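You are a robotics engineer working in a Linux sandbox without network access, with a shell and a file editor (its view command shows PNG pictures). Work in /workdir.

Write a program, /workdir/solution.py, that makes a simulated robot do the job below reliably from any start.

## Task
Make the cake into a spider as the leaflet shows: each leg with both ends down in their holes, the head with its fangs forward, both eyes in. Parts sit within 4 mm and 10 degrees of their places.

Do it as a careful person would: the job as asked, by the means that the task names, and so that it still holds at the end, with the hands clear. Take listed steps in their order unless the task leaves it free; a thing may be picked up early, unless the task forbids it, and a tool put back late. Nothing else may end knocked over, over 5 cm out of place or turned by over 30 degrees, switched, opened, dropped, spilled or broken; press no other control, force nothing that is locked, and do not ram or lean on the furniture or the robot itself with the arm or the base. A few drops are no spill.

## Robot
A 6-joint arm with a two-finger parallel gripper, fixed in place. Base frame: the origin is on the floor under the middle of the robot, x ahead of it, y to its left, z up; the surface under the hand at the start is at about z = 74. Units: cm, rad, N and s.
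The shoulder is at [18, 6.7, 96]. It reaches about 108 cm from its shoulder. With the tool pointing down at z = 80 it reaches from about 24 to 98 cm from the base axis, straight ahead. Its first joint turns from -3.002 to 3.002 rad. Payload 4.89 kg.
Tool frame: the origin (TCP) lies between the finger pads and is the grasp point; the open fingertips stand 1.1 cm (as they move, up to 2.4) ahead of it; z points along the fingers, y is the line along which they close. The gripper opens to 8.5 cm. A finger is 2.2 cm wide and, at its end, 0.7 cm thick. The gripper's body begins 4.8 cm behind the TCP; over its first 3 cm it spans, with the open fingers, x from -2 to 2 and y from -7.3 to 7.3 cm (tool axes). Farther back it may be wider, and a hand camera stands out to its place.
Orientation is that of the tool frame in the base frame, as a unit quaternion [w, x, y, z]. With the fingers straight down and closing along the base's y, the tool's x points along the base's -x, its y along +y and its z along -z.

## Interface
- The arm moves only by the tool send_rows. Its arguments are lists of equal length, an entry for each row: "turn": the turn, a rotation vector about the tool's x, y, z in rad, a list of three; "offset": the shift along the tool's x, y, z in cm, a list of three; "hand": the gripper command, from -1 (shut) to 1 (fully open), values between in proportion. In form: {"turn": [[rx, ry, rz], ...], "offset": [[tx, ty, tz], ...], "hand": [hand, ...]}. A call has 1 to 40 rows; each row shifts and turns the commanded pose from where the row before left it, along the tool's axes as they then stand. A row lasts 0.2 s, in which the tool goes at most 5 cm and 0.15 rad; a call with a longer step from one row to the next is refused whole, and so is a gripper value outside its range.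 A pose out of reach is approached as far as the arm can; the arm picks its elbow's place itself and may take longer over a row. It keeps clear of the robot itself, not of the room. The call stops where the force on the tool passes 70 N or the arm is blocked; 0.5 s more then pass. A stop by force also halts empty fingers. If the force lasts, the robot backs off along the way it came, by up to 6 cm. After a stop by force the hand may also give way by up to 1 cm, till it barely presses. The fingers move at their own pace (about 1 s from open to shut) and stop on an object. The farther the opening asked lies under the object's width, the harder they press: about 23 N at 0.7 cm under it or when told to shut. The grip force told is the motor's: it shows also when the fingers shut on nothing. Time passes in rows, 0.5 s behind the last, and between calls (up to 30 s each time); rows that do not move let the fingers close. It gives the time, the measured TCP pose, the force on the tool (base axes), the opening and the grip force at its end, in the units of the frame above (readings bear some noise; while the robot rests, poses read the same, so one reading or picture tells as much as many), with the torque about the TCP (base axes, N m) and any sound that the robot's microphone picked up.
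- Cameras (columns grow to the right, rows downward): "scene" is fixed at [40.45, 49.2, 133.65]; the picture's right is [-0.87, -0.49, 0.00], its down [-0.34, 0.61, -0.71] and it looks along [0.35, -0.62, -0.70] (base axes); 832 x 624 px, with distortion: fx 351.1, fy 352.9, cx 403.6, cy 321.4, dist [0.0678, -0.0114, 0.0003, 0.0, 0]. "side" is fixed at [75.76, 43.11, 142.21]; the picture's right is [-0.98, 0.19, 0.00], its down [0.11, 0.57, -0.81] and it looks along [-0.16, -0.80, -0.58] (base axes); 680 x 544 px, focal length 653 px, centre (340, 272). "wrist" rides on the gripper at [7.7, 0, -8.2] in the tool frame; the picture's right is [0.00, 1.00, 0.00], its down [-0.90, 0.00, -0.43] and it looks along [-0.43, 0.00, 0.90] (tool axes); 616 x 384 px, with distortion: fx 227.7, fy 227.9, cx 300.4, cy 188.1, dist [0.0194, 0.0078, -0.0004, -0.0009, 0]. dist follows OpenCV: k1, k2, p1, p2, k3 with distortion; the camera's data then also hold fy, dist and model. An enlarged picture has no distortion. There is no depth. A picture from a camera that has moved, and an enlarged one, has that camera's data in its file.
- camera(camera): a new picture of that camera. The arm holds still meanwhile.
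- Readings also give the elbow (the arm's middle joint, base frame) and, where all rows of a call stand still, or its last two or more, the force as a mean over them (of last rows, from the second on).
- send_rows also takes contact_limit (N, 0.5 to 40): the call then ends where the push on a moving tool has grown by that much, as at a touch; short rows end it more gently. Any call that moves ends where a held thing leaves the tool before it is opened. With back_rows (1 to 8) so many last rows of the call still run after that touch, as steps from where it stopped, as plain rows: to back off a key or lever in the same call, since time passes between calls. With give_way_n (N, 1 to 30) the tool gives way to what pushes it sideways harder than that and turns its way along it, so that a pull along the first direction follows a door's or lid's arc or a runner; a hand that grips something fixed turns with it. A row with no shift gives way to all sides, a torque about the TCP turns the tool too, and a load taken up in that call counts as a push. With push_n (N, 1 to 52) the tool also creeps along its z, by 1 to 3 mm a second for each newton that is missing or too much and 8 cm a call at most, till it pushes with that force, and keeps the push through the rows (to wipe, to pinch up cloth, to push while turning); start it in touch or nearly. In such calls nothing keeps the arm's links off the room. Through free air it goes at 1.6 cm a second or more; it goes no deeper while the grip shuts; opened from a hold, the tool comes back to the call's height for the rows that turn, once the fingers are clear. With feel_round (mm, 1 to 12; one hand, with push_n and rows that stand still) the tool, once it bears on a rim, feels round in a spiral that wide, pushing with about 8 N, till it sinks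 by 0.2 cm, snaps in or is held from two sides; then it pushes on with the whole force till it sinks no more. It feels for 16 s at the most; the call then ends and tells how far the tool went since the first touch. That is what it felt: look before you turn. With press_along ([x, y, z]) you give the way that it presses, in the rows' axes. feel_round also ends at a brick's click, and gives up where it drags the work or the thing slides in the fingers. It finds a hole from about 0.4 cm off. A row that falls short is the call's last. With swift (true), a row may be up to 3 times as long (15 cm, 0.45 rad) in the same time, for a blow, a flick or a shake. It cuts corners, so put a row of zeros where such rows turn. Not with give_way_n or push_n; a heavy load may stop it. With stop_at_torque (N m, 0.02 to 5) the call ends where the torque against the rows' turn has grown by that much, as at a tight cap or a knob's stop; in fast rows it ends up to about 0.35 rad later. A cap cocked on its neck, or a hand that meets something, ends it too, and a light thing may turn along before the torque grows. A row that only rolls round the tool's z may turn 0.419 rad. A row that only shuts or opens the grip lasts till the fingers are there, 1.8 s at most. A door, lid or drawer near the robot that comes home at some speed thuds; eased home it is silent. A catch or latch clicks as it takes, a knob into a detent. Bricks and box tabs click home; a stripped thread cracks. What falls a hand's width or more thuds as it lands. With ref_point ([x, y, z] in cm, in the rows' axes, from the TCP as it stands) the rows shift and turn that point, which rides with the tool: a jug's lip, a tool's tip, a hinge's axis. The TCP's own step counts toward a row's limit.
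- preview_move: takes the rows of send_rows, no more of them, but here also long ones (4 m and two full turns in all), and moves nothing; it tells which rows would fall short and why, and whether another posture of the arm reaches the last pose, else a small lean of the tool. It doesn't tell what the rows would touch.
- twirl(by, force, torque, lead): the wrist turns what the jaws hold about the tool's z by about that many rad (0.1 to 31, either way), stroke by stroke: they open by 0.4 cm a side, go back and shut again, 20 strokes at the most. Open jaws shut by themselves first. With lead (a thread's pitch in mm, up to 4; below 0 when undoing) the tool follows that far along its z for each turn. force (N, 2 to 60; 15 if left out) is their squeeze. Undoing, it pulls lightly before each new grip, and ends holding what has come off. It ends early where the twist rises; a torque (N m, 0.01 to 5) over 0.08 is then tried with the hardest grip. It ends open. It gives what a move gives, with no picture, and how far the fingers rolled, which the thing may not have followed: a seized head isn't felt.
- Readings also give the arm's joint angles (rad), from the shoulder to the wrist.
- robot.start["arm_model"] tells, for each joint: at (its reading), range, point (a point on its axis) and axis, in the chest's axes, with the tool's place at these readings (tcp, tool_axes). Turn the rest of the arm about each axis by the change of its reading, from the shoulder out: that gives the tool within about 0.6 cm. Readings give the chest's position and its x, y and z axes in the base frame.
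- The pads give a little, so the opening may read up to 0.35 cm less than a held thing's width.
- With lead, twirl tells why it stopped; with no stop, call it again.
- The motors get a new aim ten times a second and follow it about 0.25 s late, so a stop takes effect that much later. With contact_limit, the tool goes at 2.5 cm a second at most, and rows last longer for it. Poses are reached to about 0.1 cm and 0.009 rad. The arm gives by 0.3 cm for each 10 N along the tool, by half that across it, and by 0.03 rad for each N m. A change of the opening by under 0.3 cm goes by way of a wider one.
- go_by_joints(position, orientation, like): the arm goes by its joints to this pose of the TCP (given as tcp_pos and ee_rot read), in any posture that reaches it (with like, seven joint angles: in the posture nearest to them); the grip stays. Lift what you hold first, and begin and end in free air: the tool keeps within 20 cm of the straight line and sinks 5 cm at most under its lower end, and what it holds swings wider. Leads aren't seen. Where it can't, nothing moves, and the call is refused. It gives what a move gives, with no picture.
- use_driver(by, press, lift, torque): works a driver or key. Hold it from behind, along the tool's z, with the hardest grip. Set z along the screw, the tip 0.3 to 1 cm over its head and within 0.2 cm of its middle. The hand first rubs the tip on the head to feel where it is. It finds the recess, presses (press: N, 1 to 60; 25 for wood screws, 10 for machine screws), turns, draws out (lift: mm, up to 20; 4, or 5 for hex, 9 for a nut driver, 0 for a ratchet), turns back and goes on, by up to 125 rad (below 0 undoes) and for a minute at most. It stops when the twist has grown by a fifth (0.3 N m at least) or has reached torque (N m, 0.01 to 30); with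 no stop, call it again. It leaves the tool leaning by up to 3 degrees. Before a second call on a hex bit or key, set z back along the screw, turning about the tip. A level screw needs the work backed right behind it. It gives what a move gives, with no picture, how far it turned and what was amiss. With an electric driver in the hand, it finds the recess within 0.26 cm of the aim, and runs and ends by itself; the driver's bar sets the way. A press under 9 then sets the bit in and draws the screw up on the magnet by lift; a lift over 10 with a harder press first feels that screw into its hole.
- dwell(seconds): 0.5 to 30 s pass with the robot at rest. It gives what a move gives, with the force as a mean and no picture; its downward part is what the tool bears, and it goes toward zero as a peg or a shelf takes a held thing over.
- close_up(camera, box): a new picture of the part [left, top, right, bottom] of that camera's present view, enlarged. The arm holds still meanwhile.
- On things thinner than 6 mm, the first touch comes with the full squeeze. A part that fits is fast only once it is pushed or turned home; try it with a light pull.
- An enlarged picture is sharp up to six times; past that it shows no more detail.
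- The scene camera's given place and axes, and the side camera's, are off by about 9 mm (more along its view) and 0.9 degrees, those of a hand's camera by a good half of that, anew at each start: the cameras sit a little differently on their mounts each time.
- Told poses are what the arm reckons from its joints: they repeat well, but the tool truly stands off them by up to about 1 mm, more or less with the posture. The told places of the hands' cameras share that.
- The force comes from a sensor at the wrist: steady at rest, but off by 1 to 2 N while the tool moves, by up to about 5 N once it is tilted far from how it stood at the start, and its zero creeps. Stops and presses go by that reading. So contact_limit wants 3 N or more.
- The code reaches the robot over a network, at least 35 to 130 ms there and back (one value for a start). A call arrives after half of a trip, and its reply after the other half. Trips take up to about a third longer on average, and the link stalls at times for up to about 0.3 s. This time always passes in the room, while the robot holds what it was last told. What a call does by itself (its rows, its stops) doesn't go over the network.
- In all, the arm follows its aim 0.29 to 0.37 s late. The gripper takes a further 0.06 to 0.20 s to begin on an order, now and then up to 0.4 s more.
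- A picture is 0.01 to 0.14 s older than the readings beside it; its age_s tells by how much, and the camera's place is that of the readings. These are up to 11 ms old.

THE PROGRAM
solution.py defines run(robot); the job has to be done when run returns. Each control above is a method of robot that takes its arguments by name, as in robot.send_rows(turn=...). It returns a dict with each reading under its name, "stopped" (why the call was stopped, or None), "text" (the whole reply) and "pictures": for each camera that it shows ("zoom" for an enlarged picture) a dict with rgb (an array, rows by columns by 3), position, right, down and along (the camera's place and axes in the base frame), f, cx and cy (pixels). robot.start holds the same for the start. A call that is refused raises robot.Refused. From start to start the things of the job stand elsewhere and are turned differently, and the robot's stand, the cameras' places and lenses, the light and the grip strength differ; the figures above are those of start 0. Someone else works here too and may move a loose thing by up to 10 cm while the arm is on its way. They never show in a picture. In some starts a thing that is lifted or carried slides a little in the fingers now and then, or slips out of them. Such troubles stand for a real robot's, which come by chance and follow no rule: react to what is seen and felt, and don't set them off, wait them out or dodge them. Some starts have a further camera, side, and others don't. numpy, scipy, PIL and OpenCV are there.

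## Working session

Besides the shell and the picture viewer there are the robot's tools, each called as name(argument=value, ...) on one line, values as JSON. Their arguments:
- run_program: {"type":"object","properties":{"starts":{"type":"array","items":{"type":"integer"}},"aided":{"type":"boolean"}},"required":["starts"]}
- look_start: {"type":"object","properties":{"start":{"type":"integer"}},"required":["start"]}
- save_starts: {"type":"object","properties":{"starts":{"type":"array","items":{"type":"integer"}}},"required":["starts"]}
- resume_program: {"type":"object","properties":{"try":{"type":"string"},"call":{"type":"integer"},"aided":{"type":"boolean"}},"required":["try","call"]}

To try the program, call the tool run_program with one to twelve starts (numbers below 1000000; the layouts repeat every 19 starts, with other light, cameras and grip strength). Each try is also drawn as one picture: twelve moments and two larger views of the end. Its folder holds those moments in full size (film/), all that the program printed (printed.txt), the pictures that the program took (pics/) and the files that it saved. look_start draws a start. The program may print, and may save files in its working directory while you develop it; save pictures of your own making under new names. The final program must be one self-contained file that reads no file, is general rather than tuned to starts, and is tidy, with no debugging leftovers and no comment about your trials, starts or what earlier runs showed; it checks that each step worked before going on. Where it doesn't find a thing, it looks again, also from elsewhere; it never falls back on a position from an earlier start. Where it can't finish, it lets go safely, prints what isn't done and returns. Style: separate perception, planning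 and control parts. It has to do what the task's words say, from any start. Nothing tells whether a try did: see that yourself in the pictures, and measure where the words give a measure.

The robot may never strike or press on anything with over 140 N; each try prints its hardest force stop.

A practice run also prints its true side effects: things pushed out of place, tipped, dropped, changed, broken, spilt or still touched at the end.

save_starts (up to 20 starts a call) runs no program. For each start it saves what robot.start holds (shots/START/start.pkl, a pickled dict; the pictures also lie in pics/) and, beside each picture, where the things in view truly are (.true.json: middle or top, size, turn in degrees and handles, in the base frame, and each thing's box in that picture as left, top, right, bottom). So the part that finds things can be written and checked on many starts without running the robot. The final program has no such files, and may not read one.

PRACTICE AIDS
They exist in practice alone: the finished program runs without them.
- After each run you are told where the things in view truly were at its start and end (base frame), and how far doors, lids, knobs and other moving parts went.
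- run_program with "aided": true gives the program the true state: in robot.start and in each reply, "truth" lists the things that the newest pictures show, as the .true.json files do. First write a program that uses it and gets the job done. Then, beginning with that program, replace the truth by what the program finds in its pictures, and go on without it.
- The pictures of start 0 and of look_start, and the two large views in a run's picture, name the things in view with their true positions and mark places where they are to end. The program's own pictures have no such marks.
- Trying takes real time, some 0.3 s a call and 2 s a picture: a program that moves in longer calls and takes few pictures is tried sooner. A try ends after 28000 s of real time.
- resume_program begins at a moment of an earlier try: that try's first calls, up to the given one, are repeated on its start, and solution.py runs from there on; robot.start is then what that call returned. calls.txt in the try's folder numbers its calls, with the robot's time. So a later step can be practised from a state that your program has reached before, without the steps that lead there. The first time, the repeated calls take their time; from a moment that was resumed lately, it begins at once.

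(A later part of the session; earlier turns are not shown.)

```bash
cd /workdir && cat src/20_view.py src/30_find.py
```

```text
# =============================================================================
# Perception: pictures, and fitting shapes to them
# =============================================================================

# For each colour of an edge: the weights of red, green and blue, and the least contrast that counts.
COLOURS = {"dark": ((-1, 0, 0), 4), "chocolate": ((-1, 0, 0), 9), "toe": ((-0.7, -0.7, -0.7), 35),
           "black": ((-0.7, -0.7, -0.7), 10), "white": ((-0.6, 0, 1.2), 6), "orange": ((1, 0, -1), 4),
           "dull": ((-1, 0, 1), 4), "green": ((-0.5, 1, -0.5), 4), "purple": ((0.2, -1, 0.8), 4), "wood": ((0, 1, 0), 4)}


class Thing:
    """A shape at a pose. `squash` is how the fingers deform it, in its own axes."""

    def __init__(self, shape, pose, squash=np.eye(3)):
        self.shape, self.pose, self.squash = shape, pose, squash

    @property
    def solids(self):
        return moved(self.pose, self.shape.solids)


class Mount:
    """How a camera truly sits, against where it is said to be."""

    def __init__(self):
        self.error = Pose()


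class View:
    """A picture without distortion, with its camera's pose and the fingers masked."""

    def __init__(self, picture, mount, tool=None, opening=None):
        self.rgb, self.mount = picture["rgb"], mount
        self.size = np.array(self.rgb.shape[1::-1])
        self.focal = np.array([picture["f"], picture.get("fy", picture["f"])])
        self.centre = np.array([picture["cx"], picture["cy"]]) - 0.5
        axes = np.column_stack([picture[key] for key in ("right", "down", "along")])
        self.told = Pose(picture["position"], turn(turn_vector(axes)))
        self.layers = {}
        self.clear = np.ones(self.rgb.shape[:2], np.uint8)
        if "dist" in picture:
            lens = np.array([[self.focal[0], 0, self.centre[0]], [0, self.focal[1], self.centre[1]], Z])
            self.rgb = cv2.undistort(self.rgb, lens, np.array(picture["dist"]))
            self.clear = cv2.undistort(255 * self.clear, lens, np.array(picture["dist"])) // 255
        if tool is not None:
            for part in moved(tool, finger_boxes(opening)):
                corners = self.project(part.pose @ (np.array(list(product((-1, 1), repeat=3))) * part.half))
                cv2.fillConvexPoly(self.clear, cv2.convexHull(np.int32(corners)), 0)

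    @property
    def pose(self):
        return self.told @ self.mount.error

    def project(self, points):
        seen = self.pose.inverse() @ points
        return seen[..., :2] / np.maximum(seen[..., 2:], 0.1) * self.focal + self.centre

    def ray(self, pixel):
        return unit(self.pose.R @ np.append((pixel - self.centre) / self.focal, 1))

    def scale(self, point):
        """Pixels per cm at this point."""
        return self.focal[0] / max((self.pose.inverse() @ point)[2], 0.1)

    def tolerance(self, point):
        """How far off an edge at this point may be and still be the one looked for."""
        return 0.05 + 0.6 / self.scale(point)

    def layer(self, colour):
        if colour not in self.layers:
            self.layers[colour] = cv2.GaussianBlur(self.rgb @ np.float32(COLOURS[colour][0]), (0, 0), 0.8)
        return self.layers[colour]

    def shows(self, points):
        return look_up(self.clear, self.project(points)) > 0


def look_up(image, pixels):
    """The image's values at these pixel positions, 0 outside it."""
    grid = np.float32(pixels).reshape(-1, pixels.shape[-2] if pixels.ndim > 2 else 1, 2)
    return cv2.remap(image, grid, None, cv2.INTER_LINEAR).reshape(pixels.shape[:-1] + image.shape[2:])


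def edge_offsets(view, edge, reach):
    """How far along its normal each point has the picture's edge; nan where it has none."""
    start = view.project(edge.points)
    stride = (view.project(edge.points + 0.01 * edge.normals) - start) / 0.01
    step = max(0.6 / norm(stride).mean(), reach / 14)
    count = max(int(reach / step), 3)
    shifts = np.arange(-count - 3, count + 4) * step
    pixels = np.clip(start[:, None] + shifts[:, None] * stride[:, None], 0, view.size - 1)
    falls = -4 * gaussian_filter1d(look_up(view.layer(edge.colour), pixels), 1.3, axis=1, order=1)
    falls[look_up(view.clear, pixels) == 0] = 0
    before, here, after = falls[:, 2:-4], falls[:, 3:-3], falls[:, 4:-2]
    nearness = np.exp(-np.linspace(-1, 1, 2 * count + 1) ** 2)
    strength = np.where((here >= before) & (here > after) & (here > COLOURS[edge.colour][1]), here * nearness, 0)
    best = np.arange(len(start)), strength.argmax(axis=1)
    bend = np.minimum(before[best] - 2 * here[best] + after[best], -1e-6)
    offsets = shifts[best[1] + 3] + 0.5 * step * (before[best] - after[best]) / bend
    return np.where(strength[best] > 0, offsets, np.nan)


def measure_edges(thing, view, reach, blockers):
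    """Points, normals and offsets of those edges of the thing that the view should show."""
    unsquash = np.linalg.inv(thing.squash)
    eye = unsquash @ (thing.pose.inverse() @ view.pose.p)
    edges = [edge for edge in thing.shape.edges(eye) if reach <= edge.reach]
    points, normals = np.vstack([e.points for e in edges]), np.vstack([e.normals for e in edges])
    colours = np.concatenate([[e.colour] * len(e.points) for e in edges])
    shown = ~Space(thing.shape.solids).hides(points + 0.1 * normals, eye, 0.5)
    points, normals = thing.pose @ (points @ thing.squash), unit(normals @ unsquash) @ thing.pose.R.T
    beside = points + 0.1 * normals
    shown &= view.shows(points)
    shown[shown] = ~Space(blockers).hides(beside[shown], view.pose.p)
    dim = shown & np.isin(colours, ("chocolate", "toe"))    # these are lost against other chocolate
    backdrop = Space(solid for solid in blockers if solid.dark)
    shown[dim] = ~backdrop.hides(beside[dim], 2 * beside[dim] - view.pose.p)
    offsets = np.full(len(points), np.nan)
    for colour in set(colours[shown]):
        group = shown & (colours == colour)
        offsets[group] = edge_offsets(view, Edge(points[group], normals[group], colour), reach)
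    return points[shown], normals[shown], offsets[shown]


def leverage(pose, points, normals):
    """How far each of the six nudges of a pose moves the points along their normals."""
    return np.hstack([normals @ pose.R, np.cross(points - pose.p, normals) @ pose.R])


def fit(thing, views, spread, reaches, blockers=(), mount_spread=None, axes=None):
    """Moves the thing till its edges lie on those of the pictures.

    `spread` says how far its pose may be off along and about its own axes, or these
    `axes`; `reaches` how far each round searches. With `mount_spread`, the camera's mount
    is corrected too. Gives the share of the edge points that were found where they belong.
    """
    mount, guess = views[0].mount, thing.pose
    stiffness = np.diag(np.concatenate([spread, [1e-6] * 6 if mount_spread is None else mount_spread]) ** -2.0)
    if axes is not None:
        change = np.kron(np.eye(4), axes.T @ guess.R)
        stiffness = change.T @ stiffness @ change
    for reach in reaches:
        rows, offsets = [], []
        for view in views:
            points, normals, found = measure_edges(thing, view, reach, blockers)
            rows.append(np.hstack([leverage(thing.pose, points, normals), -leverage(view.pose, points, normals)]))
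            offsets.append(found)
        rows, offsets = np.vstack(rows), np.concatenate(offsets)
        expected, found = len(offsets), ~np.isnan(offsets)
        rows, offsets = rows[found], offsets[found]
        astray = np.concatenate([guess.step_to(thing.pose), np.zeros(6)])
        step = np.zeros(12)
        for width in reach * np.array([0.6, 0.4, 0.3, 0.2, 0.2, 0.2]):
            weights = 1 / (1 + ((rows @ step - offsets) / width) ** 2) / max(reach / 3, 0.08) ** 2
            step = np.linalg.solve((rows.T * weights) @ rows + stiffness,
                                   (rows.T * weights) @ offsets - stiffness @ astray)
        thing.pose = thing.pose.nudged(step[:6])
        mount.error = mount.error.nudged(step[6:])
    tolerance = np.mean([view.tolerance(thing.pose.p) for view in views])
    return np.sum(np.abs(rows @ step - offsets) < tolerance) / max(expected, 20)


def level(shift, heading):
    """The spread of a thing that stands upright at a known height."""
    return np.array([shift, shift, 0.02, 0.001, 0.001, heading])


def from_above(view, image, middle, half, cell):
    """The image as it falls on a level square round `middle`; rows run along y."""
    steps = np.arange(-half, half + cell / 2, cell)
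    grid = middle + steps[None, :, None] * X + steps[:, None, None] * Y
    return look_up(image * view.clear, view.project(grid)), grid


def match_oblong(chart, grid, half_x, half_y, margin):
    """Pose and score of the rectangle that best has high values inside and low ones round it."""
    cell = grid[0, 1, 0] - grid[0, 0, 0]
    steps = cell * np.arange(-(count := int((np.hypot(half_x, half_y) + margin) / cell)), count + 1)
    plane = steps[None, :, None] * X + steps[:, None, None] * Y
    best = (None, -np.inf)
    for heading in np.pi * spaced(45):
        out = (np.abs(plane @ turn(heading * Z))[..., :2] - (half_x, half_y)).max(axis=-1)
        inside, around = out < 0, (out >= 0) & (out < margin)
        stencil = np.float32(inside / inside.sum() - around / around.sum())
        scores = cv2.filter2D(chart, -1, stencil, borderType=cv2.BORDER_CONSTANT)
        if scores.max() > best[1]:
            best = (Pose.upright(grid[np.unravel_index(scores.argmax(), scores.shape)], heading), scores.max())
    return best


def spot_board(view, middle):
    """The board's rough pose, facing the robot, and how well the orange slab matches."""
    red, _, blue = np.float32(view.rgb).transpose(2, 0, 1)
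    orange = np.clip(((red - blue) / (red + blue + 30) - 0.45) / 0.12, -1, 1)
    orange[red < 70] = 0
    slab_height = TABLE_HEIGHT + BOARD.height + BOARD.slab_middle[2]
    chart, grid = from_above(view, orange, np.append(middle[:2], slab_height), 60, 0.6)
    slab, score = match_oblong(chart, grid, *BOARD.slab_half, 2.5)
    if slab.R[:, 0] @ slab.p > 0:
        slab = slab @ Pose.upright(0 * Z, np.pi)
    return slab @ Pose(-BOARD.slab_middle), score


def tint(view, colour):
    """An image, in ratios of brightness, in which things of this colour stand out."""
    red, green, blue = np.log(np.float32(view.rgb) + 10).transpose(2, 0, 1)
    if colour == "green":
        return np.maximum(green - np.maximum(red, blue), 0.05)
    if colour == "purple":
        return np.maximum(np.minimum(blue, red + 0.5) - green, 0.15)
    return np.minimum(green, blue) if colour == "white" else -red


def disc(diameter):
    return cv2.getStructuringElement(cv2.MORPH_ELLIPSE, (int(diameter) | 1,) * 2)


def round_spots(view, shape, near):
    """Rays to round spots with the shape's colour and size, each with its roundness."""
    shrink = min(1.0, 10 / (shape.radius * view.scale(near)))
    radius = shrink * shape.radius * view.scale(near)
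    image = cv2.resize(tint(view, shape.colour), None, fx=shrink, fy=shrink, interpolation=cv2.INTER_AREA)
    image = cv2.morphologyEx(image, cv2.MORPH_CLOSE, disc((1.3 if shape is EYE else 0.3) * radius))
    image = cv2.morphologyEx(image, cv2.MORPH_OPEN, disc(0.8 * radius))
    slopes = np.gradient(cv2.GaussianBlur(image, (0, 0), 0.15 * radius))
    softening = np.hypot(*slopes) + 0.25 / radius
    offsets = np.mgrid[-16:17, -16:17] + 1e-6
    ring = np.exp(-((np.hypot(*offsets) / radius - 1.05) / 0.25) ** 2)
    roundness = -sum(cv2.filter2D(slope / softening, -1, offset / np.hypot(*offsets) * ring / ring.sum())
                     for slope, offset in zip(slopes, offsets))
    roundness *= np.clip((image - np.median(image)) / (0.25 if isinstance(shape, LegShape) else 0.55), 0, 1)
    peaks = np.argwhere((roundness == cv2.dilate(roundness, disc(2 * radius))) & (roundness > 0.35))
    pixels = (peaks[:, ::-1] + 0.5) / shrink - 0.5
    return [(view.ray(pixel), roundness[tuple(peak)]) for peak, pixel in zip(peaks, pixels)
            if view.clear[int(pixel[1]), int(pixel[0])]]


def crossing(origins, rays):
    """The point nearest to all rays, and its distance from each."""
    across = np.eye(3) - rays[:, :, None] * rays[:, None, :]
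    point = np.linalg.solve(across.sum(axis=0) + 1e-9 * np.eye(3), np.einsum("nij,nj->i", across, origins))
    return point, norm(np.cross(point - origins, rays))


def sightings(shape, views, targets):
    """Places over the table where several views agree on a spot like the shape, best first."""
    spots = [(index, *spot) for index, (view, near) in enumerate(zip(views, targets))
             for spot in round_spots(view, shape, near)]
    if not spots:
        return []
    sources, rays, roundness = (np.array(column) for column in zip(*spots))
    origins = np.array([views[index].pose.p for index in sources])
    slack = 0.35 + 0.15 * shape.radius
    groups = []
    for pair in map(list, combinations(range(len(spots)), 2)):
        if sources[pair[0]] != sources[pair[1]] and angle_between(*rays[pair]) > 0.12:
            point, misses = crossing(origins[pair], rays[pair])
            if misses.max() < slack and 0 < point[2] - TABLE_HEIGHT < 12.5:
                members = np.flatnonzero(norm(np.cross(point - origins, rays)) < 1.5 * slack)
                groups.append((np.sum(roundness[members] - 0.3), members))
    found, used = [], set()
    for score, members in sorted(groups, key=lambda group: -group[0]):
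        if used.isdisjoint(members):
            used.update(members)
            found.append((crossing(origins[members], rays[members])[0], score))
    return found


def mark_scores(shape, centre, rotations, views):
    """How well the shape's marks meet small spots of their colour, for each rotation."""
    scores = np.zeros(len(rotations))
    for view, mark in product(views, shape.marks):
        key = (mark.colour, "spots")
        if key not in view.layers:
            scale = view.scale(centre)
            spots = cv2.morphologyEx(cv2.GaussianBlur(tint(view, mark.colour), (0, 0), 1.0),
                                     cv2.MORPH_TOPHAT, disc(1.5 * scale))
            view.layers[key] = (cv2.GaussianBlur(np.minimum(spots, 1.2), (0, 0), 0.2 * scale) - 0.15) * view.clear
        facing = rotations @ mark.facing @ unit(view.pose.p - centre) + 1 - norm(mark.facing)
        scores += np.clip(3 * facing, 0, 1) * look_up(view.layers[key], view.project(centre + rotations @ mark.point))
    lowest = centre[2] + (rotations[:, 2] @ shape.tips.T).min(axis=1)
    return scores - 10 * np.maximum(TABLE_HEIGHT - 0.3 - lowest, 0)


def patch_middle(shape, centre, views):
    """The middle of the patch of the shape's colour that the views show round this point."""
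    rays = []
    for view in views:
        image = cv2.GaussianBlur(tint(view, shape.colour), (0, 0), 1.5)
        pixels = np.dstack(np.indices(image.shape)[::-1])
        out = norm(pixels - view.project(centre)) / (shape.radius * view.scale(centre))
        if not (out < 0.5).any():
            return centre
        cut = 0.6 * np.percentile(image[out < 0.8], 70) + 0.4 * np.median(image[(out > 1.3) & (out < 1.8)])
        patch = (out < 1.7) & (image > cut)
        hull = cv2.moments(cv2.convexHull(np.int32(pixels[patch]))) if patch.any() else {"m00": 0}
        if not hull["m00"]:
            return centre
        rays.append(view.ray(np.array([hull["m10"], hull["m01"]]) / hull["m00"]))
    return crossing(np.array([view.pose.p for view in views]), np.array(rays))[0]


def likely_turns(shape, centre, views):
    """The three rotations, unlike each other, in which the shape's marks best meet the views."""
    chance = np.random.default_rng(0)
    turns = Rotation.from_quat(chance.normal(size=(12000, 4)))
    for wobble in (0.08, 0.03, 0.0):
        order = np.argsort(-mark_scores(shape, centre, turns.as_matrix(), views))
        turns = turns[np.repeat(order[:300], 10 if wobble else 1)]
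        turns = Rotation.from_rotvec(chance.normal(0, wobble, (len(turns), 3))) * turns
    turns, best = turns.as_matrix(), []
    while len(turns) and len(best) < 3:
        best.append(turns[0])
        points = turns @ np.transpose([mark.point for mark in shape.marks])
        turns = turns[np.linalg.norm(points - points[0], axis=1).max(axis=1) > 0.8]
    return best


def recognise(shape, centre, views, blockers=()):
    """The pose, turned any way, in which the shape best fits the views; and how well."""
    fits = []
    for middle in [centre, patch_middle(shape, centre, views)] if shape is HEAD else [centre]:
        for rotation in likely_turns(shape, middle, views):
            thing = Thing(shape, Pose(middle, rotation))
            fits.append((thing, fit(thing, views, [0.5] * 3 + [0.3] * 3, (0.6, 0.4, 0.3, 0.2, 0.15), blockers)))
            if fits[-1][1] > 0.9:
                return fits[-1]
    return max(fits, key=lambda pair: pair[1])


def spot_stand(views, middle, others):
    """The topper stand near `middle`, or None: a pale oblong that is none of the other solids."""
    total, count = 0, 0
    for view in views:
        red, green, blue = np.log(np.float32(view.rgb) + 10).transpose(2, 0, 1)
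        warm = red - blue > 0.25
        pale = np.clip(green - np.median(green[warm]), 0, 0.4) / 0.4 * warm * (red - green < 0.45)
        chart, grid = from_above(view, pale, np.append(middle[:2], TABLE_HEIGHT + STAND.height), 36, 0.3)
        total, count = total + chart, count + view.shows(grid)
    chart = total / np.maximum(count, 1)
    chart[Space(others).distance(grid.reshape(-1, 3)).reshape(chart.shape) < 0.8] = 0
    pose, score = match_oblong(np.float32(chart), grid, *STAND.half, 1.2)
    stand = Thing(STAND, pose)
    return stand if score > 0.3 and fit(stand, views, level(1.0, 0.1), (1.0, 0.5, 0.3), others) > 0.5 else None


def is_bare(view, spot, radius):
    """Whether the view shows one plain surface all round this spot of the table."""
    red, _, blue = np.log(cv2.GaussianBlur(np.float32(view.rgb), (0, 0), 0.2 * view.scale(spot)) + 10).transpose(2, 0, 1)
    chart, grid = from_above(view, red - blue, spot, radius, 0.3)
    inside = norm(grid - spot) < radius
    return view.shows(grid[inside]).all() and np.ptp(chart[inside]) < 0.25


Match = namedtuple("Match", "pose quality score travel")


def frame_round(part, place=None):
    """Middle and radius of a picture that shows the part, and its place too."""
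    ends = np.vstack([0 * Z, part.shape.tips])
    points = part.pose @ ends if place is None else np.vstack([part.pose @ ends, place @ part.shape.tips])
    middle = (points.min(axis=0) + points.max(axis=0)) / 2
    return middle, max(norm(points - middle).max(), part.shape.radius) + 1.5


def fit_in_hand(part, view, tool, blockers, closely):
    """Fits a held part, which may have slid between the pads and swung about the line through them.

    The part is only taken to have moved where the picture clearly says so; small moves
    count only when looking `closely`, which needs a plain background.
    """
    across, expected = tool.R[:, 1], part.pose
    axes = axes_round(Z - across * across[2], np.cross(across, Z))
    ends = np.vstack([0 * Z, part.shape.tips])

    def attempt(slide, swing):
        part.pose = Pose(expected.p + slide * axes[:, 2], turn(swing * across) @ expected.R)
        fit(part, [view], [0.06, 0.1, 0.15, 0.03, 0.06, 0.03], (0.4, 0.3, 0.2, 0.12), blockers, axes=axes)
        offsets = measure_edges(part, view, 0.12, blockers)[2]
        found = np.sum(np.abs(offsets) < view.tolerance(part.pose.p))
        travel = norm(part.pose @ ends - expected @ ends).max()
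        return Match(part.pose, found / max(len(offsets), 20), found - 3 * travel, travel)

    best = near = attempt(0, 0)
    if near.quality < (0.85 if closely else 0.55):
        slides, swings = (0, -0.4, 0.4, -0.8, 0.8, 1.3), (0, -0.1, 0.1, -0.2, 0.2, -0.35, 0.35, -0.55, 0.55)
        far = max((attempt(*guess) for guess in product(slides, swings)), key=lambda match: match.score)
        if far.score > 1.1 * near.score + 6:
            best = far
    clear = best.quality > 0.5 and (best is not near or closely and best.travel > 0.3)
    part.pose = best.pose if clear or closely and best.quality > 0.8 else expected
    return best.quality
```

```bash
cd /workdir && cat src/35_scene.py src/40_kinematics.py src/45_plan.py
```

```text
# A place for a part: its pose is given in the frame of the thing that carries it.
Seat = namedtuple("Seat", "label shape carrier pose")


def leaflet_seats():
    """The places of all parts, in the order of the leaflet."""
    seats = []
    for leg in (SHORT_LEG, LONG_LEG):
        for heading in BOARD.leg_headings[leg.name]:
            side = "left" if heading > 0 else "right"
            end = "front" if abs(heading) < np.pi / 2 else "rear"
            pose = Pose.upright(0 * Z, heading) @ Pose(BOARD.hip_radius * X - leg.hip)
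            seats.append(Seat(f"{end} {side} {leg.name}", leg, "board", pose))
    seats.append(Seat("head", HEAD, "board", Pose(BOARD.slot - HEAD.bottom * Z)))
    for side, socket in zip(("left", "right"), HEAD.sockets):
        seats.append(Seat(f"{side} eye", EYE, "head", Pose(socket - EYE.bottom * Z)))
    return seats


def misfit(shape, pose, place):
    """Distance and angle between a part and its place; an eye may spin freely."""
    step = place.step_to(pose)
    return norm(step[:3]), angle_between(pose.R[:, 2], place.R[:, 2]) if shape is EYE else norm(step[3:])


class Scene:
    """What is known to be on the table."""

    def __init__(self, board):
        self.board = board
        self.seats = leaflet_seats()
        self.fitted = {}
        self.loose = []
        self.blocks = []
        self.stand = None
        self.table_height = board.pose.p[2] - BOARD.height
        self.table = box((-300, -300, 0), (300, 300, self.table_height))
        self.station = board.pose @ Pose(-BOARD.height * Z)
        leaflet = Solid(Pose((-26.0, -4.0, 13.0), turn(-0.63 * Y)), np.array([1.0, 28.0, 18.0]))
        self.leaflet = moved(self.station, [leaflet, box((-60, -32, 0), (-25, 24, 14))])

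    def carrier(self, seat):
        return self.board if seat.carrier == "board" else self.fitted[seat.carrier]

    def place(self, seat):
        return self.carrier(seat).pose @ seat.pose

    def open_seats(self, shape=None):
        return [seat for seat in self.seats if seat.label not in self.fitted and shape in (None, seat.shape)]

    def sits(self, seat, part):
        distance, angle = misfit(seat.shape, part.pose, self.place(seat))
        return distance < 0.35 and angle < 0.15

    def unfit(self, seat):
        """Counts the seat as open again, and the seats on its part too."""
        for other in self.seats:
            if seat.label in (other.label, other.carrier) and other.label in self.fitted:
                self.loose.append(self.fitted.pop(other.label))

    def note_fitted(self, seat, part):
        if part in self.loose:
            self.loose.remove(part)
        self.fitted[seat.label] = part

    def move_board(self, pose):
        """Sets the board's pose, and takes along what is fitted to it."""
        change = pose @ self.board.pose.inverse()
        for thing in (self.board, *self.fitted.values()):
            thing.pose = change @ thing.pose

    def solids(self, *without):
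        things = (self.board, self.stand, *self.fitted.values(), *self.loose, *self.blocks)
        return [solid for thing in things if thing is not None and thing not in without for solid in thing.solids]

    def room(self, point, *without):
        """Everything near this point that the hand must keep off."""
        near = [solid for solid in self.solids(*without) if norm(solid.pose.p - point) < 26 + norm(solid.half)]
        return Space([*near, *self.leaflet, self.table])

    def free_spots(self, part):
        """Places on the table, left of the cake, that are far from all known things; the best first."""
        spots = self.station @ np.array(list(product(range(-8, 14, 3), range(22, 56, 3), [0.0])))
        room = Space(self.solids(part) + self.leaflet).distance(spots)
        order = np.argsort(0.03 * norm(spots - self.station @ (0, 40, 0)) - np.minimum(room, 11))
        return [spots[index] for index in order if room[index] > 6]

    def may_hold_part(self, point):
        """False inside the cake, on the leaflet and at a part that is already fitted."""
        return (Space(self.board.solids + self.leaflet).distance(point[None])[0] > 0.3
                and (self.station.inverse() @ point)[0] > -26
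                and all(norm(point - part.pose.p) > 1.2 * part.shape.radius for part in self.fitted.values()))

    def stands(self, part):
        """Whether the part is upright: a leg in a pair of holes, another part on the table."""
        return part.pose.tilt < 0.09 and abs(part.pose.p[2] - self.table_height - part.shape.standing) < 0.35

    def rests(self, part):
        """Whether something could be holding the part up."""
        support = Space([*self.solids(part), self.table])
        gaps = support.distance(part.pose @ np.vstack([0 * Z, part.shape.tips]))
        return self.stands(part) or min(gaps[0] - part.shape.radius, *gaps[1:]) < 1.0

    def set_straight(self, part):
        """Takes the noise out of a standing part's pose, and notes the drying block under a leg."""
        if self.stands(part):
            height = self.table_height + part.shape.standing
            part.pose = Pose.upright(np.append(part.pose.p[:2], height), part.pose.heading)
            if isinstance(part.shape, LegShape) and norm(part.pose.p - self.board.pose.p) > 15:
                pose = part.pose @ Pose(part.shape.hip)
                self.blocks = [block for block in self.blocks if norm(block.pose.p - pose.p) > 3]
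                self.blocks.append(Thing(BLOCK, pose))
        elif part.shape is EYE:
            part.pose = Pose(part.pose.p, axes_round(part.pose.R[:, 2], Z + 1e-3 * X))

    def take_stock(self, views, targets, ignored):
        """Finds the loose parts, the drying blocks and the stand in views of the whole table."""
        known, self.loose = self.loose, []
        for shape in (SHORT_LEG, LONG_LEG, HEAD, EYE):
            if shape is HEAD:
                self.stand = spot_stand(views, self.station @ (25 * Y), self.solids(self.stand))
            wanted = len(self.open_seats(shape))
            earlier = [part for part in known if part.shape is shape]
            ranked = self.candidates(shape, earlier, views, targets, ignored) if wanted else []
            for rank, part in sorted(ranked, key=lambda pair: -pair[0])[:wanted]:
                if rank > 0.55:
                    self.set_straight(part)
                    self.loose.append(part)

    def candidates(self, shape, earlier, views, targets, ignored):
        """Things that may be parts of this shape, each with a rank."""
        def showing(point):
            return [view for view in views if view.shows(point[None])[0]]

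        ranked, blockers = [], self.solids(self.stand)
        for part in earlier:
            again, near = Thing(shape, part.pose), showing(part.pose.p)
            quality = fit(again, near, [0.3] * 3 + [0.05] * 3, (0.5, 0.3, 0.15), blockers) if near else 0.6
            if quality > 0.55:
                ranked.append((quality + 0.5 * bool(near), again))
        for point, score in sightings(shape, views, targets)[:14]:
            if (self.may_hold_part(point) and all(norm(point - other) > 2 for other in ignored)
                    and all(norm(point - part.pose.p) > 1.5 * shape.radius for _, part in ranked)):
                part, quality = recognise(shape, point, showing(point) or views, blockers)
                if self.rests(part):
                    ranked.append((quality + 0.5 * min(score, 1.0), part))
        return ranked

# =============================================================================
# Planning: reach, clearance, routes, viewpoints and grasps
# =============================================================================

class Kinematics:
    """The arm's joints, from the model given at the start."""
    LEAST_ELBOW_BEND = 0.4

    def __init__(self, start):
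        model = start["arm_model"]
        chest = Pose(start["chest position"], np.transpose(start["chest axes"]))
        self.used = norm(np.array(model["axis"])) > 0.5
        self.home = np.array(model["at"])[self.used]
        self.points = chest @ np.array(model["point"])[self.used]
        self.axes = unit(np.array(model["axis"])[self.used]) @ chest.R.T
        self.tool = chest @ Pose(model["tcp"], turn(turn_vector(np.transpose(model["tool_axes"]))))
        self.low, self.high = np.array(model["range"])[self.used].T + [[0.04], [-0.04]]
        self.low[2] = self.LEAST_ELBOW_BEND
        self.low[4] = 0.3

    def forward(self, joints):
        """The tool's pose, and a point and the direction of each joint's axis."""
        motion, points, axes = Pose(), [], []
        for point, axis, change in zip(self.points, self.axes, joints - self.home):
            points.append(motion @ point)
            axes.append(motion.R @ axis)
            rotation = turn(change * axis)
            motion = motion @ Pose(point - rotation @ point, rotation)
        return motion @ self.tool, np.array(points), np.array(axes)

    def solve(self, goal, seed=None):
        """Joint angles for this tool pose in the arm's usual posture, or None."""
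        joints = (self.home if seed is None else seed).copy()
        for _ in range(25):
            tool, points, axes = self.forward(joints)
            error = np.append(goal.p - tool.p, 30 * turn_vector(goal.R @ tool.R.T))
            if norm(error) < 0.005:
                joints[5] = (joints[5] + np.pi) % (2 * np.pi) - np.pi
                return joints if np.all((self.low < joints) & (joints < self.high)) else None
            effect = np.hstack([np.cross(axes, tool.p - points), 30 * axes])
            step = np.linalg.solve(effect @ effect.T + np.eye(6), effect @ error)
            joints += step / max(1, np.abs(step[:5]).max() / 0.5)
            joints[2] = max(joints[2], self.LEAST_ELBOW_BEND / 2)
        return None

    def within_reach(self, pose):
        """The pose, drawn toward the robot and turned as little as needed to be reached."""
        inward = -unit(pose.p * (1, 1, 0))
        for pull, spin in product(np.arange(0, 40, 1.5), (0, 0.3)):
            nearer = pose.shifted(pull * inward).nudged([0, 0, 0, 0, 0, spin])
            if self.solve(nearer) is not None:
                return nearer
        return None

    def between(self, start, goal, shares):
        """Poses along the straight line, turning the way that the wrist can."""
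        if norm(start.step_to(goal)[3:]) > 0.05:
            first, last = self.solve(start), self.solve(goal)
            if first is not None and last is not None:
                return [Pose(start.p + s * (goal.p - start.p), self.forward(first + s * (last - first))[0].R)
                        for s in shares]
        return [start.nudged(s * start.step_to(goal)) for s in shares]


def tool_down(heading, lean=0.0):
    """Fingers down and the camera toward `heading`; with lean, the wrist tips that way too."""
    return axes_round(-Z, bearing(heading)) @ turn(-lean * Y)


def viewpoint(camera, target, heading, slant, distance, lean=0.0):
    """The tool pose that puts the hand camera `slant` off the vertical over the target."""
    eye = target + distance * (np.sin(slant) * bearing(heading) + np.cos(slant) * Z)
    rotation = tool_down(heading, lean)
    return Pose(eye - rotation @ camera.p, rotation)


GAP = 0.5           # between each open finger and the part
STAND_OFF = 6.0     # where the hand looks before it closes in
CARRY_HEIGHT = 13.5  # of the lowest point of hand and part over the table, on the way

# A way to grip: the tool's pose in the part's frame, the width gripped, the opening asked
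# for, and how little it is liked.
Hold = namedtuple("Hold", "tool width grip cost")
# A way to set a held part in: its turn in its place, and how far over the place it is let go.
Landing = namedtuple("Landing", "spin drop cost")


def hold_at(shape, contact, rotation, bite, cost, offset=0.0, width=None):
    """Fingertips `bite` past the contact point, and `offset` aside along the tool's x."""
    width = width or 2 * shape.radius
    tool = Pose(contact - rotation @ (offset, 0, fingertip(width) - bite), rotation)
    return Hold(tool, width, width + shape.grip - 2 * shape.radius, cost)


@lru_cache
def holds(shape):
    """The ways to grip a part of this shape."""
    headings = 2 * np.pi * np.arange(24) / 24
    leans = (0, -0.4, -0.6, -0.8, -1.0, -1.3, -1.6, -2.0, -2.4, 0.4, 0.6, 0.8, 1.2, 1.6, 2.0, 2.4)
    if shape is HEAD:
        ways = [hold_at(shape, height * Z, tool_down(heading, lean), bite, 0.2 * max(lean, 0) + cost)
                for heading, lean in product(headings, leans)
                for height, bite, cost in ((0.3, 0.9, 0.0), (0.3, 0.4, 0.15), (-0.5, 0.4, 0.3))]
        fingers = Space(finger_boxes(2 * shape.radius))
        return [hold for hold in ways if fingers.distance(hold.tool.inverse() @ shape.fangs).min() > 0.28]
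    if shape is EYE:
        across = [hold_at(shape, 0 * Z, tool_down(heading, lean), bite, 0.6 - bite + 0.3 * abs(offset), offset)
                  for heading, lean, bite, offset in product(headings, leans, (0.6, 0.35), (0, 0.35, -0.35))]
        middle = shape.tips[0] + shape.length / 2 * Z
        lengthwise = [hold_at(shape, middle, axes_round(way, np.cross(side * Z, way)), bite, 1.5 - bite, offset, shape.length)
                      for way, side, bite, offset in product(bearing(headings), (1, -1), (0.6, 0.45), (0, 0.3, -0.3))]
        return across + lengthwise
    # Leaning out over the foot gives the camera the best view of it.
    return [hold_at(shape, 0 * Z, tool_down(heading, lean), 1.1, 0.8 * heading + 3 * abs(lean - 0.45))
            for heading, lean in product((0, np.pi), (0, 0.15, 0.3, 0.45, -0.2, -0.4))]


def surface(solid, gap):
    """Points on a box, at most `gap` apart."""
    steps = [np.linspace(-half, half, int(2 * half / gap) + 2) for half in solid.half]
    points = np.array(list(product(*steps)))
    return solid.pose @ points[np.any(np.abs(points) > solid.half - 1e-6, axis=1)]


@lru_cache
def hand_points(width):
    """Points on the hand, open and shut on this width, and the margin that each needs."""
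    fine = finger_boxes(width + 2 * GAP)[1:5] + finger_boxes(width - 0.1)[1:3]
    coarse = finger_boxes(width + 2 * GAP)[:1] + finger_boxes(width + 2 * GAP)[5:]
    wrist = box((-4.5, -4.5, -30), (4.5, 4.5, -20))
    groups = [(fine, 0.8, 0.0), (coarse, 1.6, 0.1), (HAND_BOXES, 2.5, 0.6), ([wrist], 5.0, 2.0)]
    points = [np.vstack([surface(solid, gap) for solid in solids]) for solids, gap, _ in groups]
    return np.vstack(points), np.concatenate([[group[2]] * len(each) for group, each in zip(groups, points)])


def backed_off(tool, distance):
    return tool @ Pose(-distance * Z)


def raised(tool, part_points):
    """The tool over this pose, so high that hand and part pass over everything."""
    hand = np.vstack([surface(solid, 20) for solid in finger_boxes(3.0) + HAND_BOXES] + [part_points])
    return tool.shifted(max(TABLE_HEIGHT + CARRY_HEIGHT - (tool @ hand)[:, 2].min(), 0) * Z)


def clear_of_leaflet(scene, tool):
    """The pose, brought forward till the hand is well off the leaflet."""
    hand = np.vstack([surface(solid, 4.0) for solid in finger_boxes(8.5) + HAND_BOXES])
    while Space(scene.leaflet).distance(tool @ hand).min() < 2.0:
        tool = tool.shifted(scene.station.R[:, 0])
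    return tool


def route(kinematics, start, goal, part_points):
    """Waypoints up, across and down."""
    up, over = (kinematics.within_reach(raised(pose, part_points)) or pose for pose in (start, goal))
    turning = kinematics.between(up, over, (0.25, 0.5, 0.75))
    sag = max(raised(pose, part_points).p[2] - pose.p[2] for pose in turning)
    if sag > 0.5:
        up, over = (kinematics.within_reach(pose.shifted(sag * Z)) or pose for pose in (up, over))
    return [pose for pose, end in ((up, start), (over, goal)) if norm(pose.p - end.p) > 0.2] + [goal]


def resting_poses(part, spot):
    """Poses in which the part can be put down on this spot of the table, the most upright first."""
    tilt = part.pose.tilt
    level_axis = unit(np.cross(part.pose.R[:, 2], Z)) if np.sin(tilt) > 0.1 else part.pose.R[:, 1]
    for lower in (0.0, *((0.8, np.pi / 2) if part.shape is HEAD else ()), tilt):
        rotation = turn((tilt - lower) * level_axis) @ part.pose.R
        depth = 1000 - Space(moved(Pose(R=rotation), part.shape.solids)).distance(-1000 * Z[None])[0]
        for heading in 2 * np.pi * spaced(12) if lower <= tilt else ():
            yield Pose(spot + depth * Z, turn(heading * Z) @ rotation)


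class Planner:
    """Finds ways to take one part from where it is to a place."""
    ENOUGH, LEAST = 0.45, 0.08      # clearance of the hand
    FLATTEST = 1.15                 # lean of the hand

    def __init__(self, kinematics, scene, part):
        self.kinematics, self.scene, self.part = kinematics, scene, part
        self.rooms, self.known = {}, {}

    def gap(self, tool, hold):
        cell = tuple(np.round(tool.p / 4))
        if cell not in self.rooms:
            self.rooms[cell] = self.scene.room(tool.p, self.part)
        points, margins = hand_points(hold.width)
        return (self.rooms[cell].distance(tool @ points) - margins).min()

    def leaning(self, tool):
        lean = np.arccos(np.clip(-tool.R[2, 2], -1, 1))
        return 0.3 * lean + 0.6 * lean ** 2 if lean < self.FLATTEST else np.inf

    def effort(self, tool, hold):
        """The cost of having the hand at this pose: infinite if it is out of reach or not clear."""
        key = (hold.width, *np.round([*tool.p, *tool.R.ravel()], 3))
            self.known[key] = np.inf
            clearance = self.ENOUGH
            for pose in (tool, backed_off(tool, 2.0), backed_off(tool, STAND_OFF), tool.shifted(2.5 * Z)):
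                clearance = min(clearance, self.gap(pose, hold))
                if clearance < self.LEAST:
                    return np.inf
            high = raised(tool, hold.tool.inverse() @ self.part.shape.tips)
            if all(self.kinematics.solve(pose) is not None for pose in (tool, backed_off(tool, STAND_OFF), high)):
                winding = angle_between(tool.R[:, 0] * (1, 1, 0), -tool.p * (1, 1, 0))
                self.known[key] = self.leaning(tool) + 0.02 * winding + 1.5 * (self.ENOUGH - clearance)

    def landing(self, hold, place):
        """The best way to set the part into its place with this hold, or None."""
        shape, best = self.part.shape, None
        spins = 2 * np.pi * np.arange(24) / 24 if shape is EYE else [0.0]
        for drop, angle in product(np.arange(0, shape.peg - 0.55, 0.3), spins):
            if 2 * drop + self.leaning(hold.tool) < (np.inf if best is None else best.cost):
                spin = Pose.upright(0 * Z, angle)
                cost = 2 * drop + self.effort((place @ spin @ hold.tool).shifted(drop * Z), hold)
                if cost < (np.inf if best is None else best.cost):
                    best = Landing(spin, drop, cost)
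        return best

    def best_hold(self, start, end, end_cost):
        """The hold with the least cost for taking the part at `start` and having it at `end`, or None."""
        best, best_cost = None, np.inf
        bounds = [(hold.cost + self.leaning(start @ hold.tool) + self.leaning(end @ hold.tool), hold)
                  for hold in holds(self.part.shape)]
        for bound, hold in sorted(bounds, key=lambda pair: pair[0]):
            if bound >= best_cost:
                break
            cost = hold.cost + self.effort(start @ hold.tool, hold)
            if cost + self.leaning(end @ hold.tool) < best_cost and cost + (extra := end_cost(hold)) < best_cost:
                best, best_cost = hold, cost + extra
        return best

    def direct(self, start, place):
        """The best hold that serves both to take the part at `start` and to set it in, or None."""
        return self.best_hold(start, place, lambda hold: getattr(self.landing(hold, place), "cost", np.inf))

    def detour(self, spot, place):
        """A hold, and a pose on this spot of the table from which the part is better taken; or None."""
        first = None
        for rest in resting_poses(self.part, spot):
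            hold = self.best_hold(self.part.pose, rest, lambda hold: self.effort(rest @ hold.tool, hold))
            if hold is not None:
                if self.direct(rest, place) is not None:
                    return hold, rest
                first = first or (hold, rest)
        return first
```

```bash
cd /workdir && cat src/60_control.py src/65_lookout.py
```

```text
# =============================================================================
# Control: the arm, the fingers and the hand camera
# =============================================================================

class Trouble(Exception):
    """A step did not work out."""


class Slip(Trouble):
    """The robot felt the held part go, and stopped."""


class Arm:
    """Moves the tool and the fingers, and keeps the latest readings."""
    WIDEST = 8.52
    REST = [np.zeros(6)] * 2

    def __init__(self, robot):
        self.robot = robot
        self.kinematics = Kinematics(robot.start)
        self.asked = self.WIDEST
        self.load = np.zeros((0, 3))    # the ends of a held part, in the tool frame
        self.read(robot.start)

    def read(self, reply):
        w, x, y, z = reply["ee_rot"]
        self.tool = Pose(reply["tcp_pos"], Rotation.from_quat([x, y, z, w]).as_matrix())
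        self.opening, self.squeeze = reply["opening"], reply["finger_force"]
        self.stopped = reply["stopped"]

    def send(self, steps, **options):
        """Sends rows of six numbers; False if the robot stopped before their end."""
        hand = float(np.clip(2 * self.asked / self.WIDEST - 1, -1, 1))
        for first in range(0, len(steps), 40):
            rows = np.array(steps[first:first + 40], float)
            try:
                self.read(self.robot.send_rows(offset=rows[:, :3].tolist(), turn=rows[:, 3:].tolist(),
                                               hand=[hand] * len(rows), **options))
            except self.robot.Refused as refusal:
                raise Trouble(f"a move was refused ({refusal})") from refusal
            if self.stopped:
                return False
        return True

    def rows(self, start, goal, stride):
        """Rows that ease in and out along the straight line."""
        fine = [start, *self.kinematics.between(start, goal, np.arange(1, 9) / 8)]
        steps = np.array([a.step_to(b) for a, b in zip(fine, fine[1:])])
        count = int(12 * max(norm(steps[:, :3]).max() / stride, norm(steps[:, 3:]).max() / 0.14)) + 1
        shares = np.arange(1, count + 1) / count
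        poses = [start, *self.kinematics.between(start, goal, shares ** 2 * (3 - 2 * shares))]
        return [a.step_to(b) for a, b in zip(poses, poses[1:])]

    def move(self, *goals, stride=4.5):
        """Goes through the poses, in free air, and comes to rest."""
        steps = [step for start, goal in zip((self.tool, *goals), goals)
                 for step in self.rows(start, goal, stride)]
        if not self.send(steps + self.REST):
            raise (Slip if "left the tool" in self.stopped else Trouble)(f"the arm was stopped ({self.stopped})")
        if norm(self.tool.p - goals[-1].p) > 2:
            raise Trouble("the arm fell short")

    def travel(self, goal):
        """Goes to the pose over everything on the table."""
        self.move(*route(self.kinematics, self.tool, goal, self.load))

    def creep(self, goal, stride, limit, stir=0.0):
        """Goes slowly toward the pose till it pushes with `limit`; gives the distance left.

        With `stir`, it goes round in level circles of that radius on the way.
        """
        step = self.tool.step_to(goal)
        count = int(max(norm(step[:3]) / stride, norm(step[3:]) / 0.04)) + 1
        poses = [self.tool.nudged(step * index / count).shifted(stir * (0 < index < count) * bearing(1.05 * index))
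                 for index in range(count + 1)]
        self.send([a.step_to(b) for a, b in zip(poses, poses[1:])] + self.REST, contact_limit=limit)
        return norm(self.tool.p - goal.p)

    def set_opening(self, opening):
        if abs(opening - self.asked) > 0.01:
            self.asked = opening
            self.send(self.REST)

    def mean_squeeze(self):
        """The grip force, from several readings, as a light grip is hardly above their noise."""
        readings = []
        for _ in range(5):
            self.send(self.REST[:1])
            readings.append(self.squeeze)
        return np.mean(readings)

    def feels_part(self):
        """Whether any of a few readings shows more grip force than empty fingers do."""
        for _ in range(10):
            if self.squeeze > 0.25:
                return True
            self.send(self.REST[:1])
        return False


class HandCamera:
    """Takes enlarged pictures with the camera on the gripper."""

    def __init__(self, robot, arm):
        self.robot, self.arm = robot, arm
        self.mount = Mount()
        self.first = View(robot.start["pictures"]["wrist"], self.mount, arm.tool, arm.opening)
        self.place = arm.tool.inverse() @ self.first.told

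    def look(self, target, radius):
        """A view of what lies within `radius` of the target."""
        lens = self.first
        seen = (self.arm.tool @ self.place).inverse() @ target
        depth = max(seen[2], 1.0)
        share = np.clip(2 * radius * lens.focal[1] / depth / lens.size[1] * norm(seen) / depth, 1 / 6, 1)
        middle = seen[:2] / depth * lens.focal + lens.centre
        corner = np.clip(middle - share * lens.size / 2, 0, (1 - share) * lens.size)
        frame = [int(edge) for edge in (*corner, *(corner + share * lens.size))]
        picture = self.robot.close_up(camera="wrist", box=frame)["pictures"]["zoom"]
        return View(picture, self.mount, self.arm.tool, self.arm.opening)


# =============================================================================
# Control: looking about
# =============================================================================

class Lookout:
    """Takes the hand camera to where it can see, and keeps the scene up to date."""
    # Heading from the board's forward, slant, distance and lean of the views of the board.
    BOARD_VIEWS = ((1.57, 0.35, 24, 0), (2.36, 0.17, 23, 0), (0.52, 0.79, 27, 0.44),
                   (-1.57, 0.35, 24, 0), (-0.79, 0.79, 27, 0.44))
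    # Forward and left of the cake: where the camera looks down from to see the whole table.
    STATIONS = ((6, -40), (20, -30), (6, -22), (21, -10), (6, 0), (22, 10), (22, 28), (22, 46),
                (6, 46), (-8, 46), (-6, 24), (6, 22))

    def __init__(self, robot, arm):
        self.robot, self.arm = robot, arm
        self.camera = HandCamera(robot, arm)
        self.scene = None
        self.surveys = 0
        self.false_leads = []

    def go_to_see(self, target, heading, slant, distance, lean=0.0):
        tool = viewpoint(self.camera.place, target, heading, slant, distance, lean)
        if self.scene is not None:
            tool = clear_of_leaflet(self.scene, tool)
        tool = self.arm.kinematics.within_reach(raised(tool, self.arm.load))
        if tool is not None:
            self.arm.travel(tool)

    def find_board(self, rough):
        """The board, looked for from above round this pose and from the sides of it."""
        for shift in (0, 15, -15, 30, -30):
            middle = rough @ (shift * Y)
            self.go_to_see(middle, rough.heading, 0.17, 33)
            view = self.camera.look(middle - 4 * Z, 26)
            board = Thing(BOARD, spot_board(view, middle)[0])
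            if fit(board, [view], level(2, 0.1), (1.5, 0.8, 0.5, 0.3)) > 0.4:
                return board, view
        raise Trouble("the cake is not to be seen")

    def see_board(self, board, stances):
        views = []
        for heading, slant, distance, lean in stances:
            self.go_to_see(board.pose.p, board.pose.heading + heading, slant, distance, lean)
            views.append(self.camera.look(board.pose.p - 4 * Z, 12))
        return views

    def begin(self):
        """Finds the board, and by it how the hand camera truly sits."""
        fixed = [View(picture, Mount()) for name, picture in self.robot.start["pictures"].items() if name != "wrist"]
        ahead = self.arm.tool.p + 20 * X
        guesses = sorted((spot_board(view, ahead) for view in (self.camera.first, *fixed)), key=lambda pair: -pair[1])
        for rough, _ in guesses:
            board, view = self.find_board(rough)
            views = [view, *self.see_board(board, self.BOARD_VIEWS)]
            if fit(board, views, [1, 1, 0.1, 0.001, 0.001, 0.1], (1, 0.5, 0.3, 0.2, 0.15),
                   mount_spread=[0.5, 0.5, 1, 0.01, 0.01, 0.01]) > 0.7:
                self.scene = Scene(board)
                return self.scene
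            self.camera.mount.error = Pose()
        raise Trouble("the cake is not clearly seen")

    def refind_board(self):
        """Finds the board anew, with all that is on it."""
        board, view = self.find_board(self.scene.board.pose)
        board.pose.p[2] = self.scene.board.pose.p[2]
        self.scene.move_board(board.pose)
        views = [view, *self.see_board(board, self.BOARD_VIEWS[::3])]
        fit(board, views, level(0.5, 0.03), (0.6, 0.3, 0.2, 0.15), self.scene.solids(self.scene.board))
        self.scene.move_board(board.pose)

    def survey(self):
        """Looks over the whole table for the loose parts, each time from other places."""
        station, views, targets = self.scene.station, [], []
        aside = 5 * bearing(2.4 * self.surveys) * (self.surveys > 0)
        self.surveys += 1
        for forward, left in self.STATIONS:
            spot = station @ (np.array([forward, left, BOARD.height]) + aside)
            self.go_to_see(spot, station.heading, 0.0, 31)
            view = self.camera.look(spot - station.R @ (12, 0, 4), 21)
            ray = view.ray(view.size / 2)
            views.append(view)
            targets.append(view.pose.p + ray * (TABLE_HEIGHT + 4 - view.pose.p[2]) / ray[2])
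        self.scene.take_stock(views, targets, self.false_leads)

    def bare_spot(self, part):
        """A spot of the table with nothing round it, where the part can be put down."""
        spoilt = []
        for spot in self.scene.free_spots(part):
            if len(spoilt) < 6 and all(norm(spot - other) > 5 for other in spoilt):
                self.go_to_see(spot, self.scene.station.heading, 0.38, 27)
                if is_bare(self.camera.look(spot, 7), spot, 5):
                    return spot
                spoilt.append(spot)
        raise Trouble("there is no free spot on the table")

    def inspect(self, part):
        """Measures a loose part from three sides."""
        shape, centre, views = part.shape, part.pose.p, []
        radius = 11 if isinstance(shape, LegShape) else 7
        for heading in (0, 1.9, -1.9):
            self.go_to_see(centre, self.scene.station.heading + heading, 0.38, 27)
            views.append(self.camera.look(centre, radius))
        near = [point for point, _ in sightings(shape, views, [centre] * 3)
                if norm(point - centre) < radius and self.scene.may_hold_part(point)]
        blockers = self.scene.solids(part, self.scene.stand)
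        seen = Thing(shape, part.pose)
        found = [(seen, fit(seen, views, [0.5] * 3 + [0.3] * 3, (0.6, 0.4, 0.3, 0.2, 0.15), blockers))]
        found += [recognise(shape, point, views, blockers) for point in near[:3] or [centre]]
        seen, quality = max(found[::-1], key=lambda pair: pair[1] - 0.03 * norm(pair[0].pose.p - centre))
        if quality < 0.65:
            self.false_leads.append(centre)
            raise Trouble(f"no {shape.name} where it was seen")
        part.pose = seen.pose
        self.scene.set_straight(part)

    def confirm(self, part):
        """A last look at a part from the hand's way in."""
        seen = Thing(part.shape, part.pose)
        view = self.camera.look(*frame_round(part))
        blockers = self.scene.solids(part, self.scene.stand)
        if fit(seen, [view], [0.3, 0.3, 0.03, 0.01, 0.01, 0.03], (0.5, 0.3, 0.2, 0.12), blockers,
               axes=np.eye(3)) < 0.45:
            raise Trouble(f"the {part.shape.name} is no longer where it was")
        part.pose = seen.pose

    def review(self):
        """Checks all fitted parts from three sides; those that sit badly count as open again."""
        scene = self.scene
        views = self.see_board(scene.board, ((1.3, 0.5, 24, 0), (0, 0.6, 24, 0), (-1.3, 0.5, 24, 0)))
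        board = Thing(BOARD, scene.board.pose)
        if fit(board, views, level(0.3, 0.02), (0.5, 0.3, 0.2, 0.15), scene.solids(scene.board)) < 0.5:
            self.refind_board()
            raise Trouble("the cake has been moved")
        scene.move_board(board.pose)
        for seat in scene.seats:
            part = scene.fitted.get(seat.label)
            if part is not None:
                quality = fit(part, views, [0.3] * 3 + [0.1] * 3, (0.5, 0.3, 0.2, 0.15), scene.solids(part))
                if quality < 0.5 or not scene.sits(seat, part):
                    scene.unfit(seat)
```

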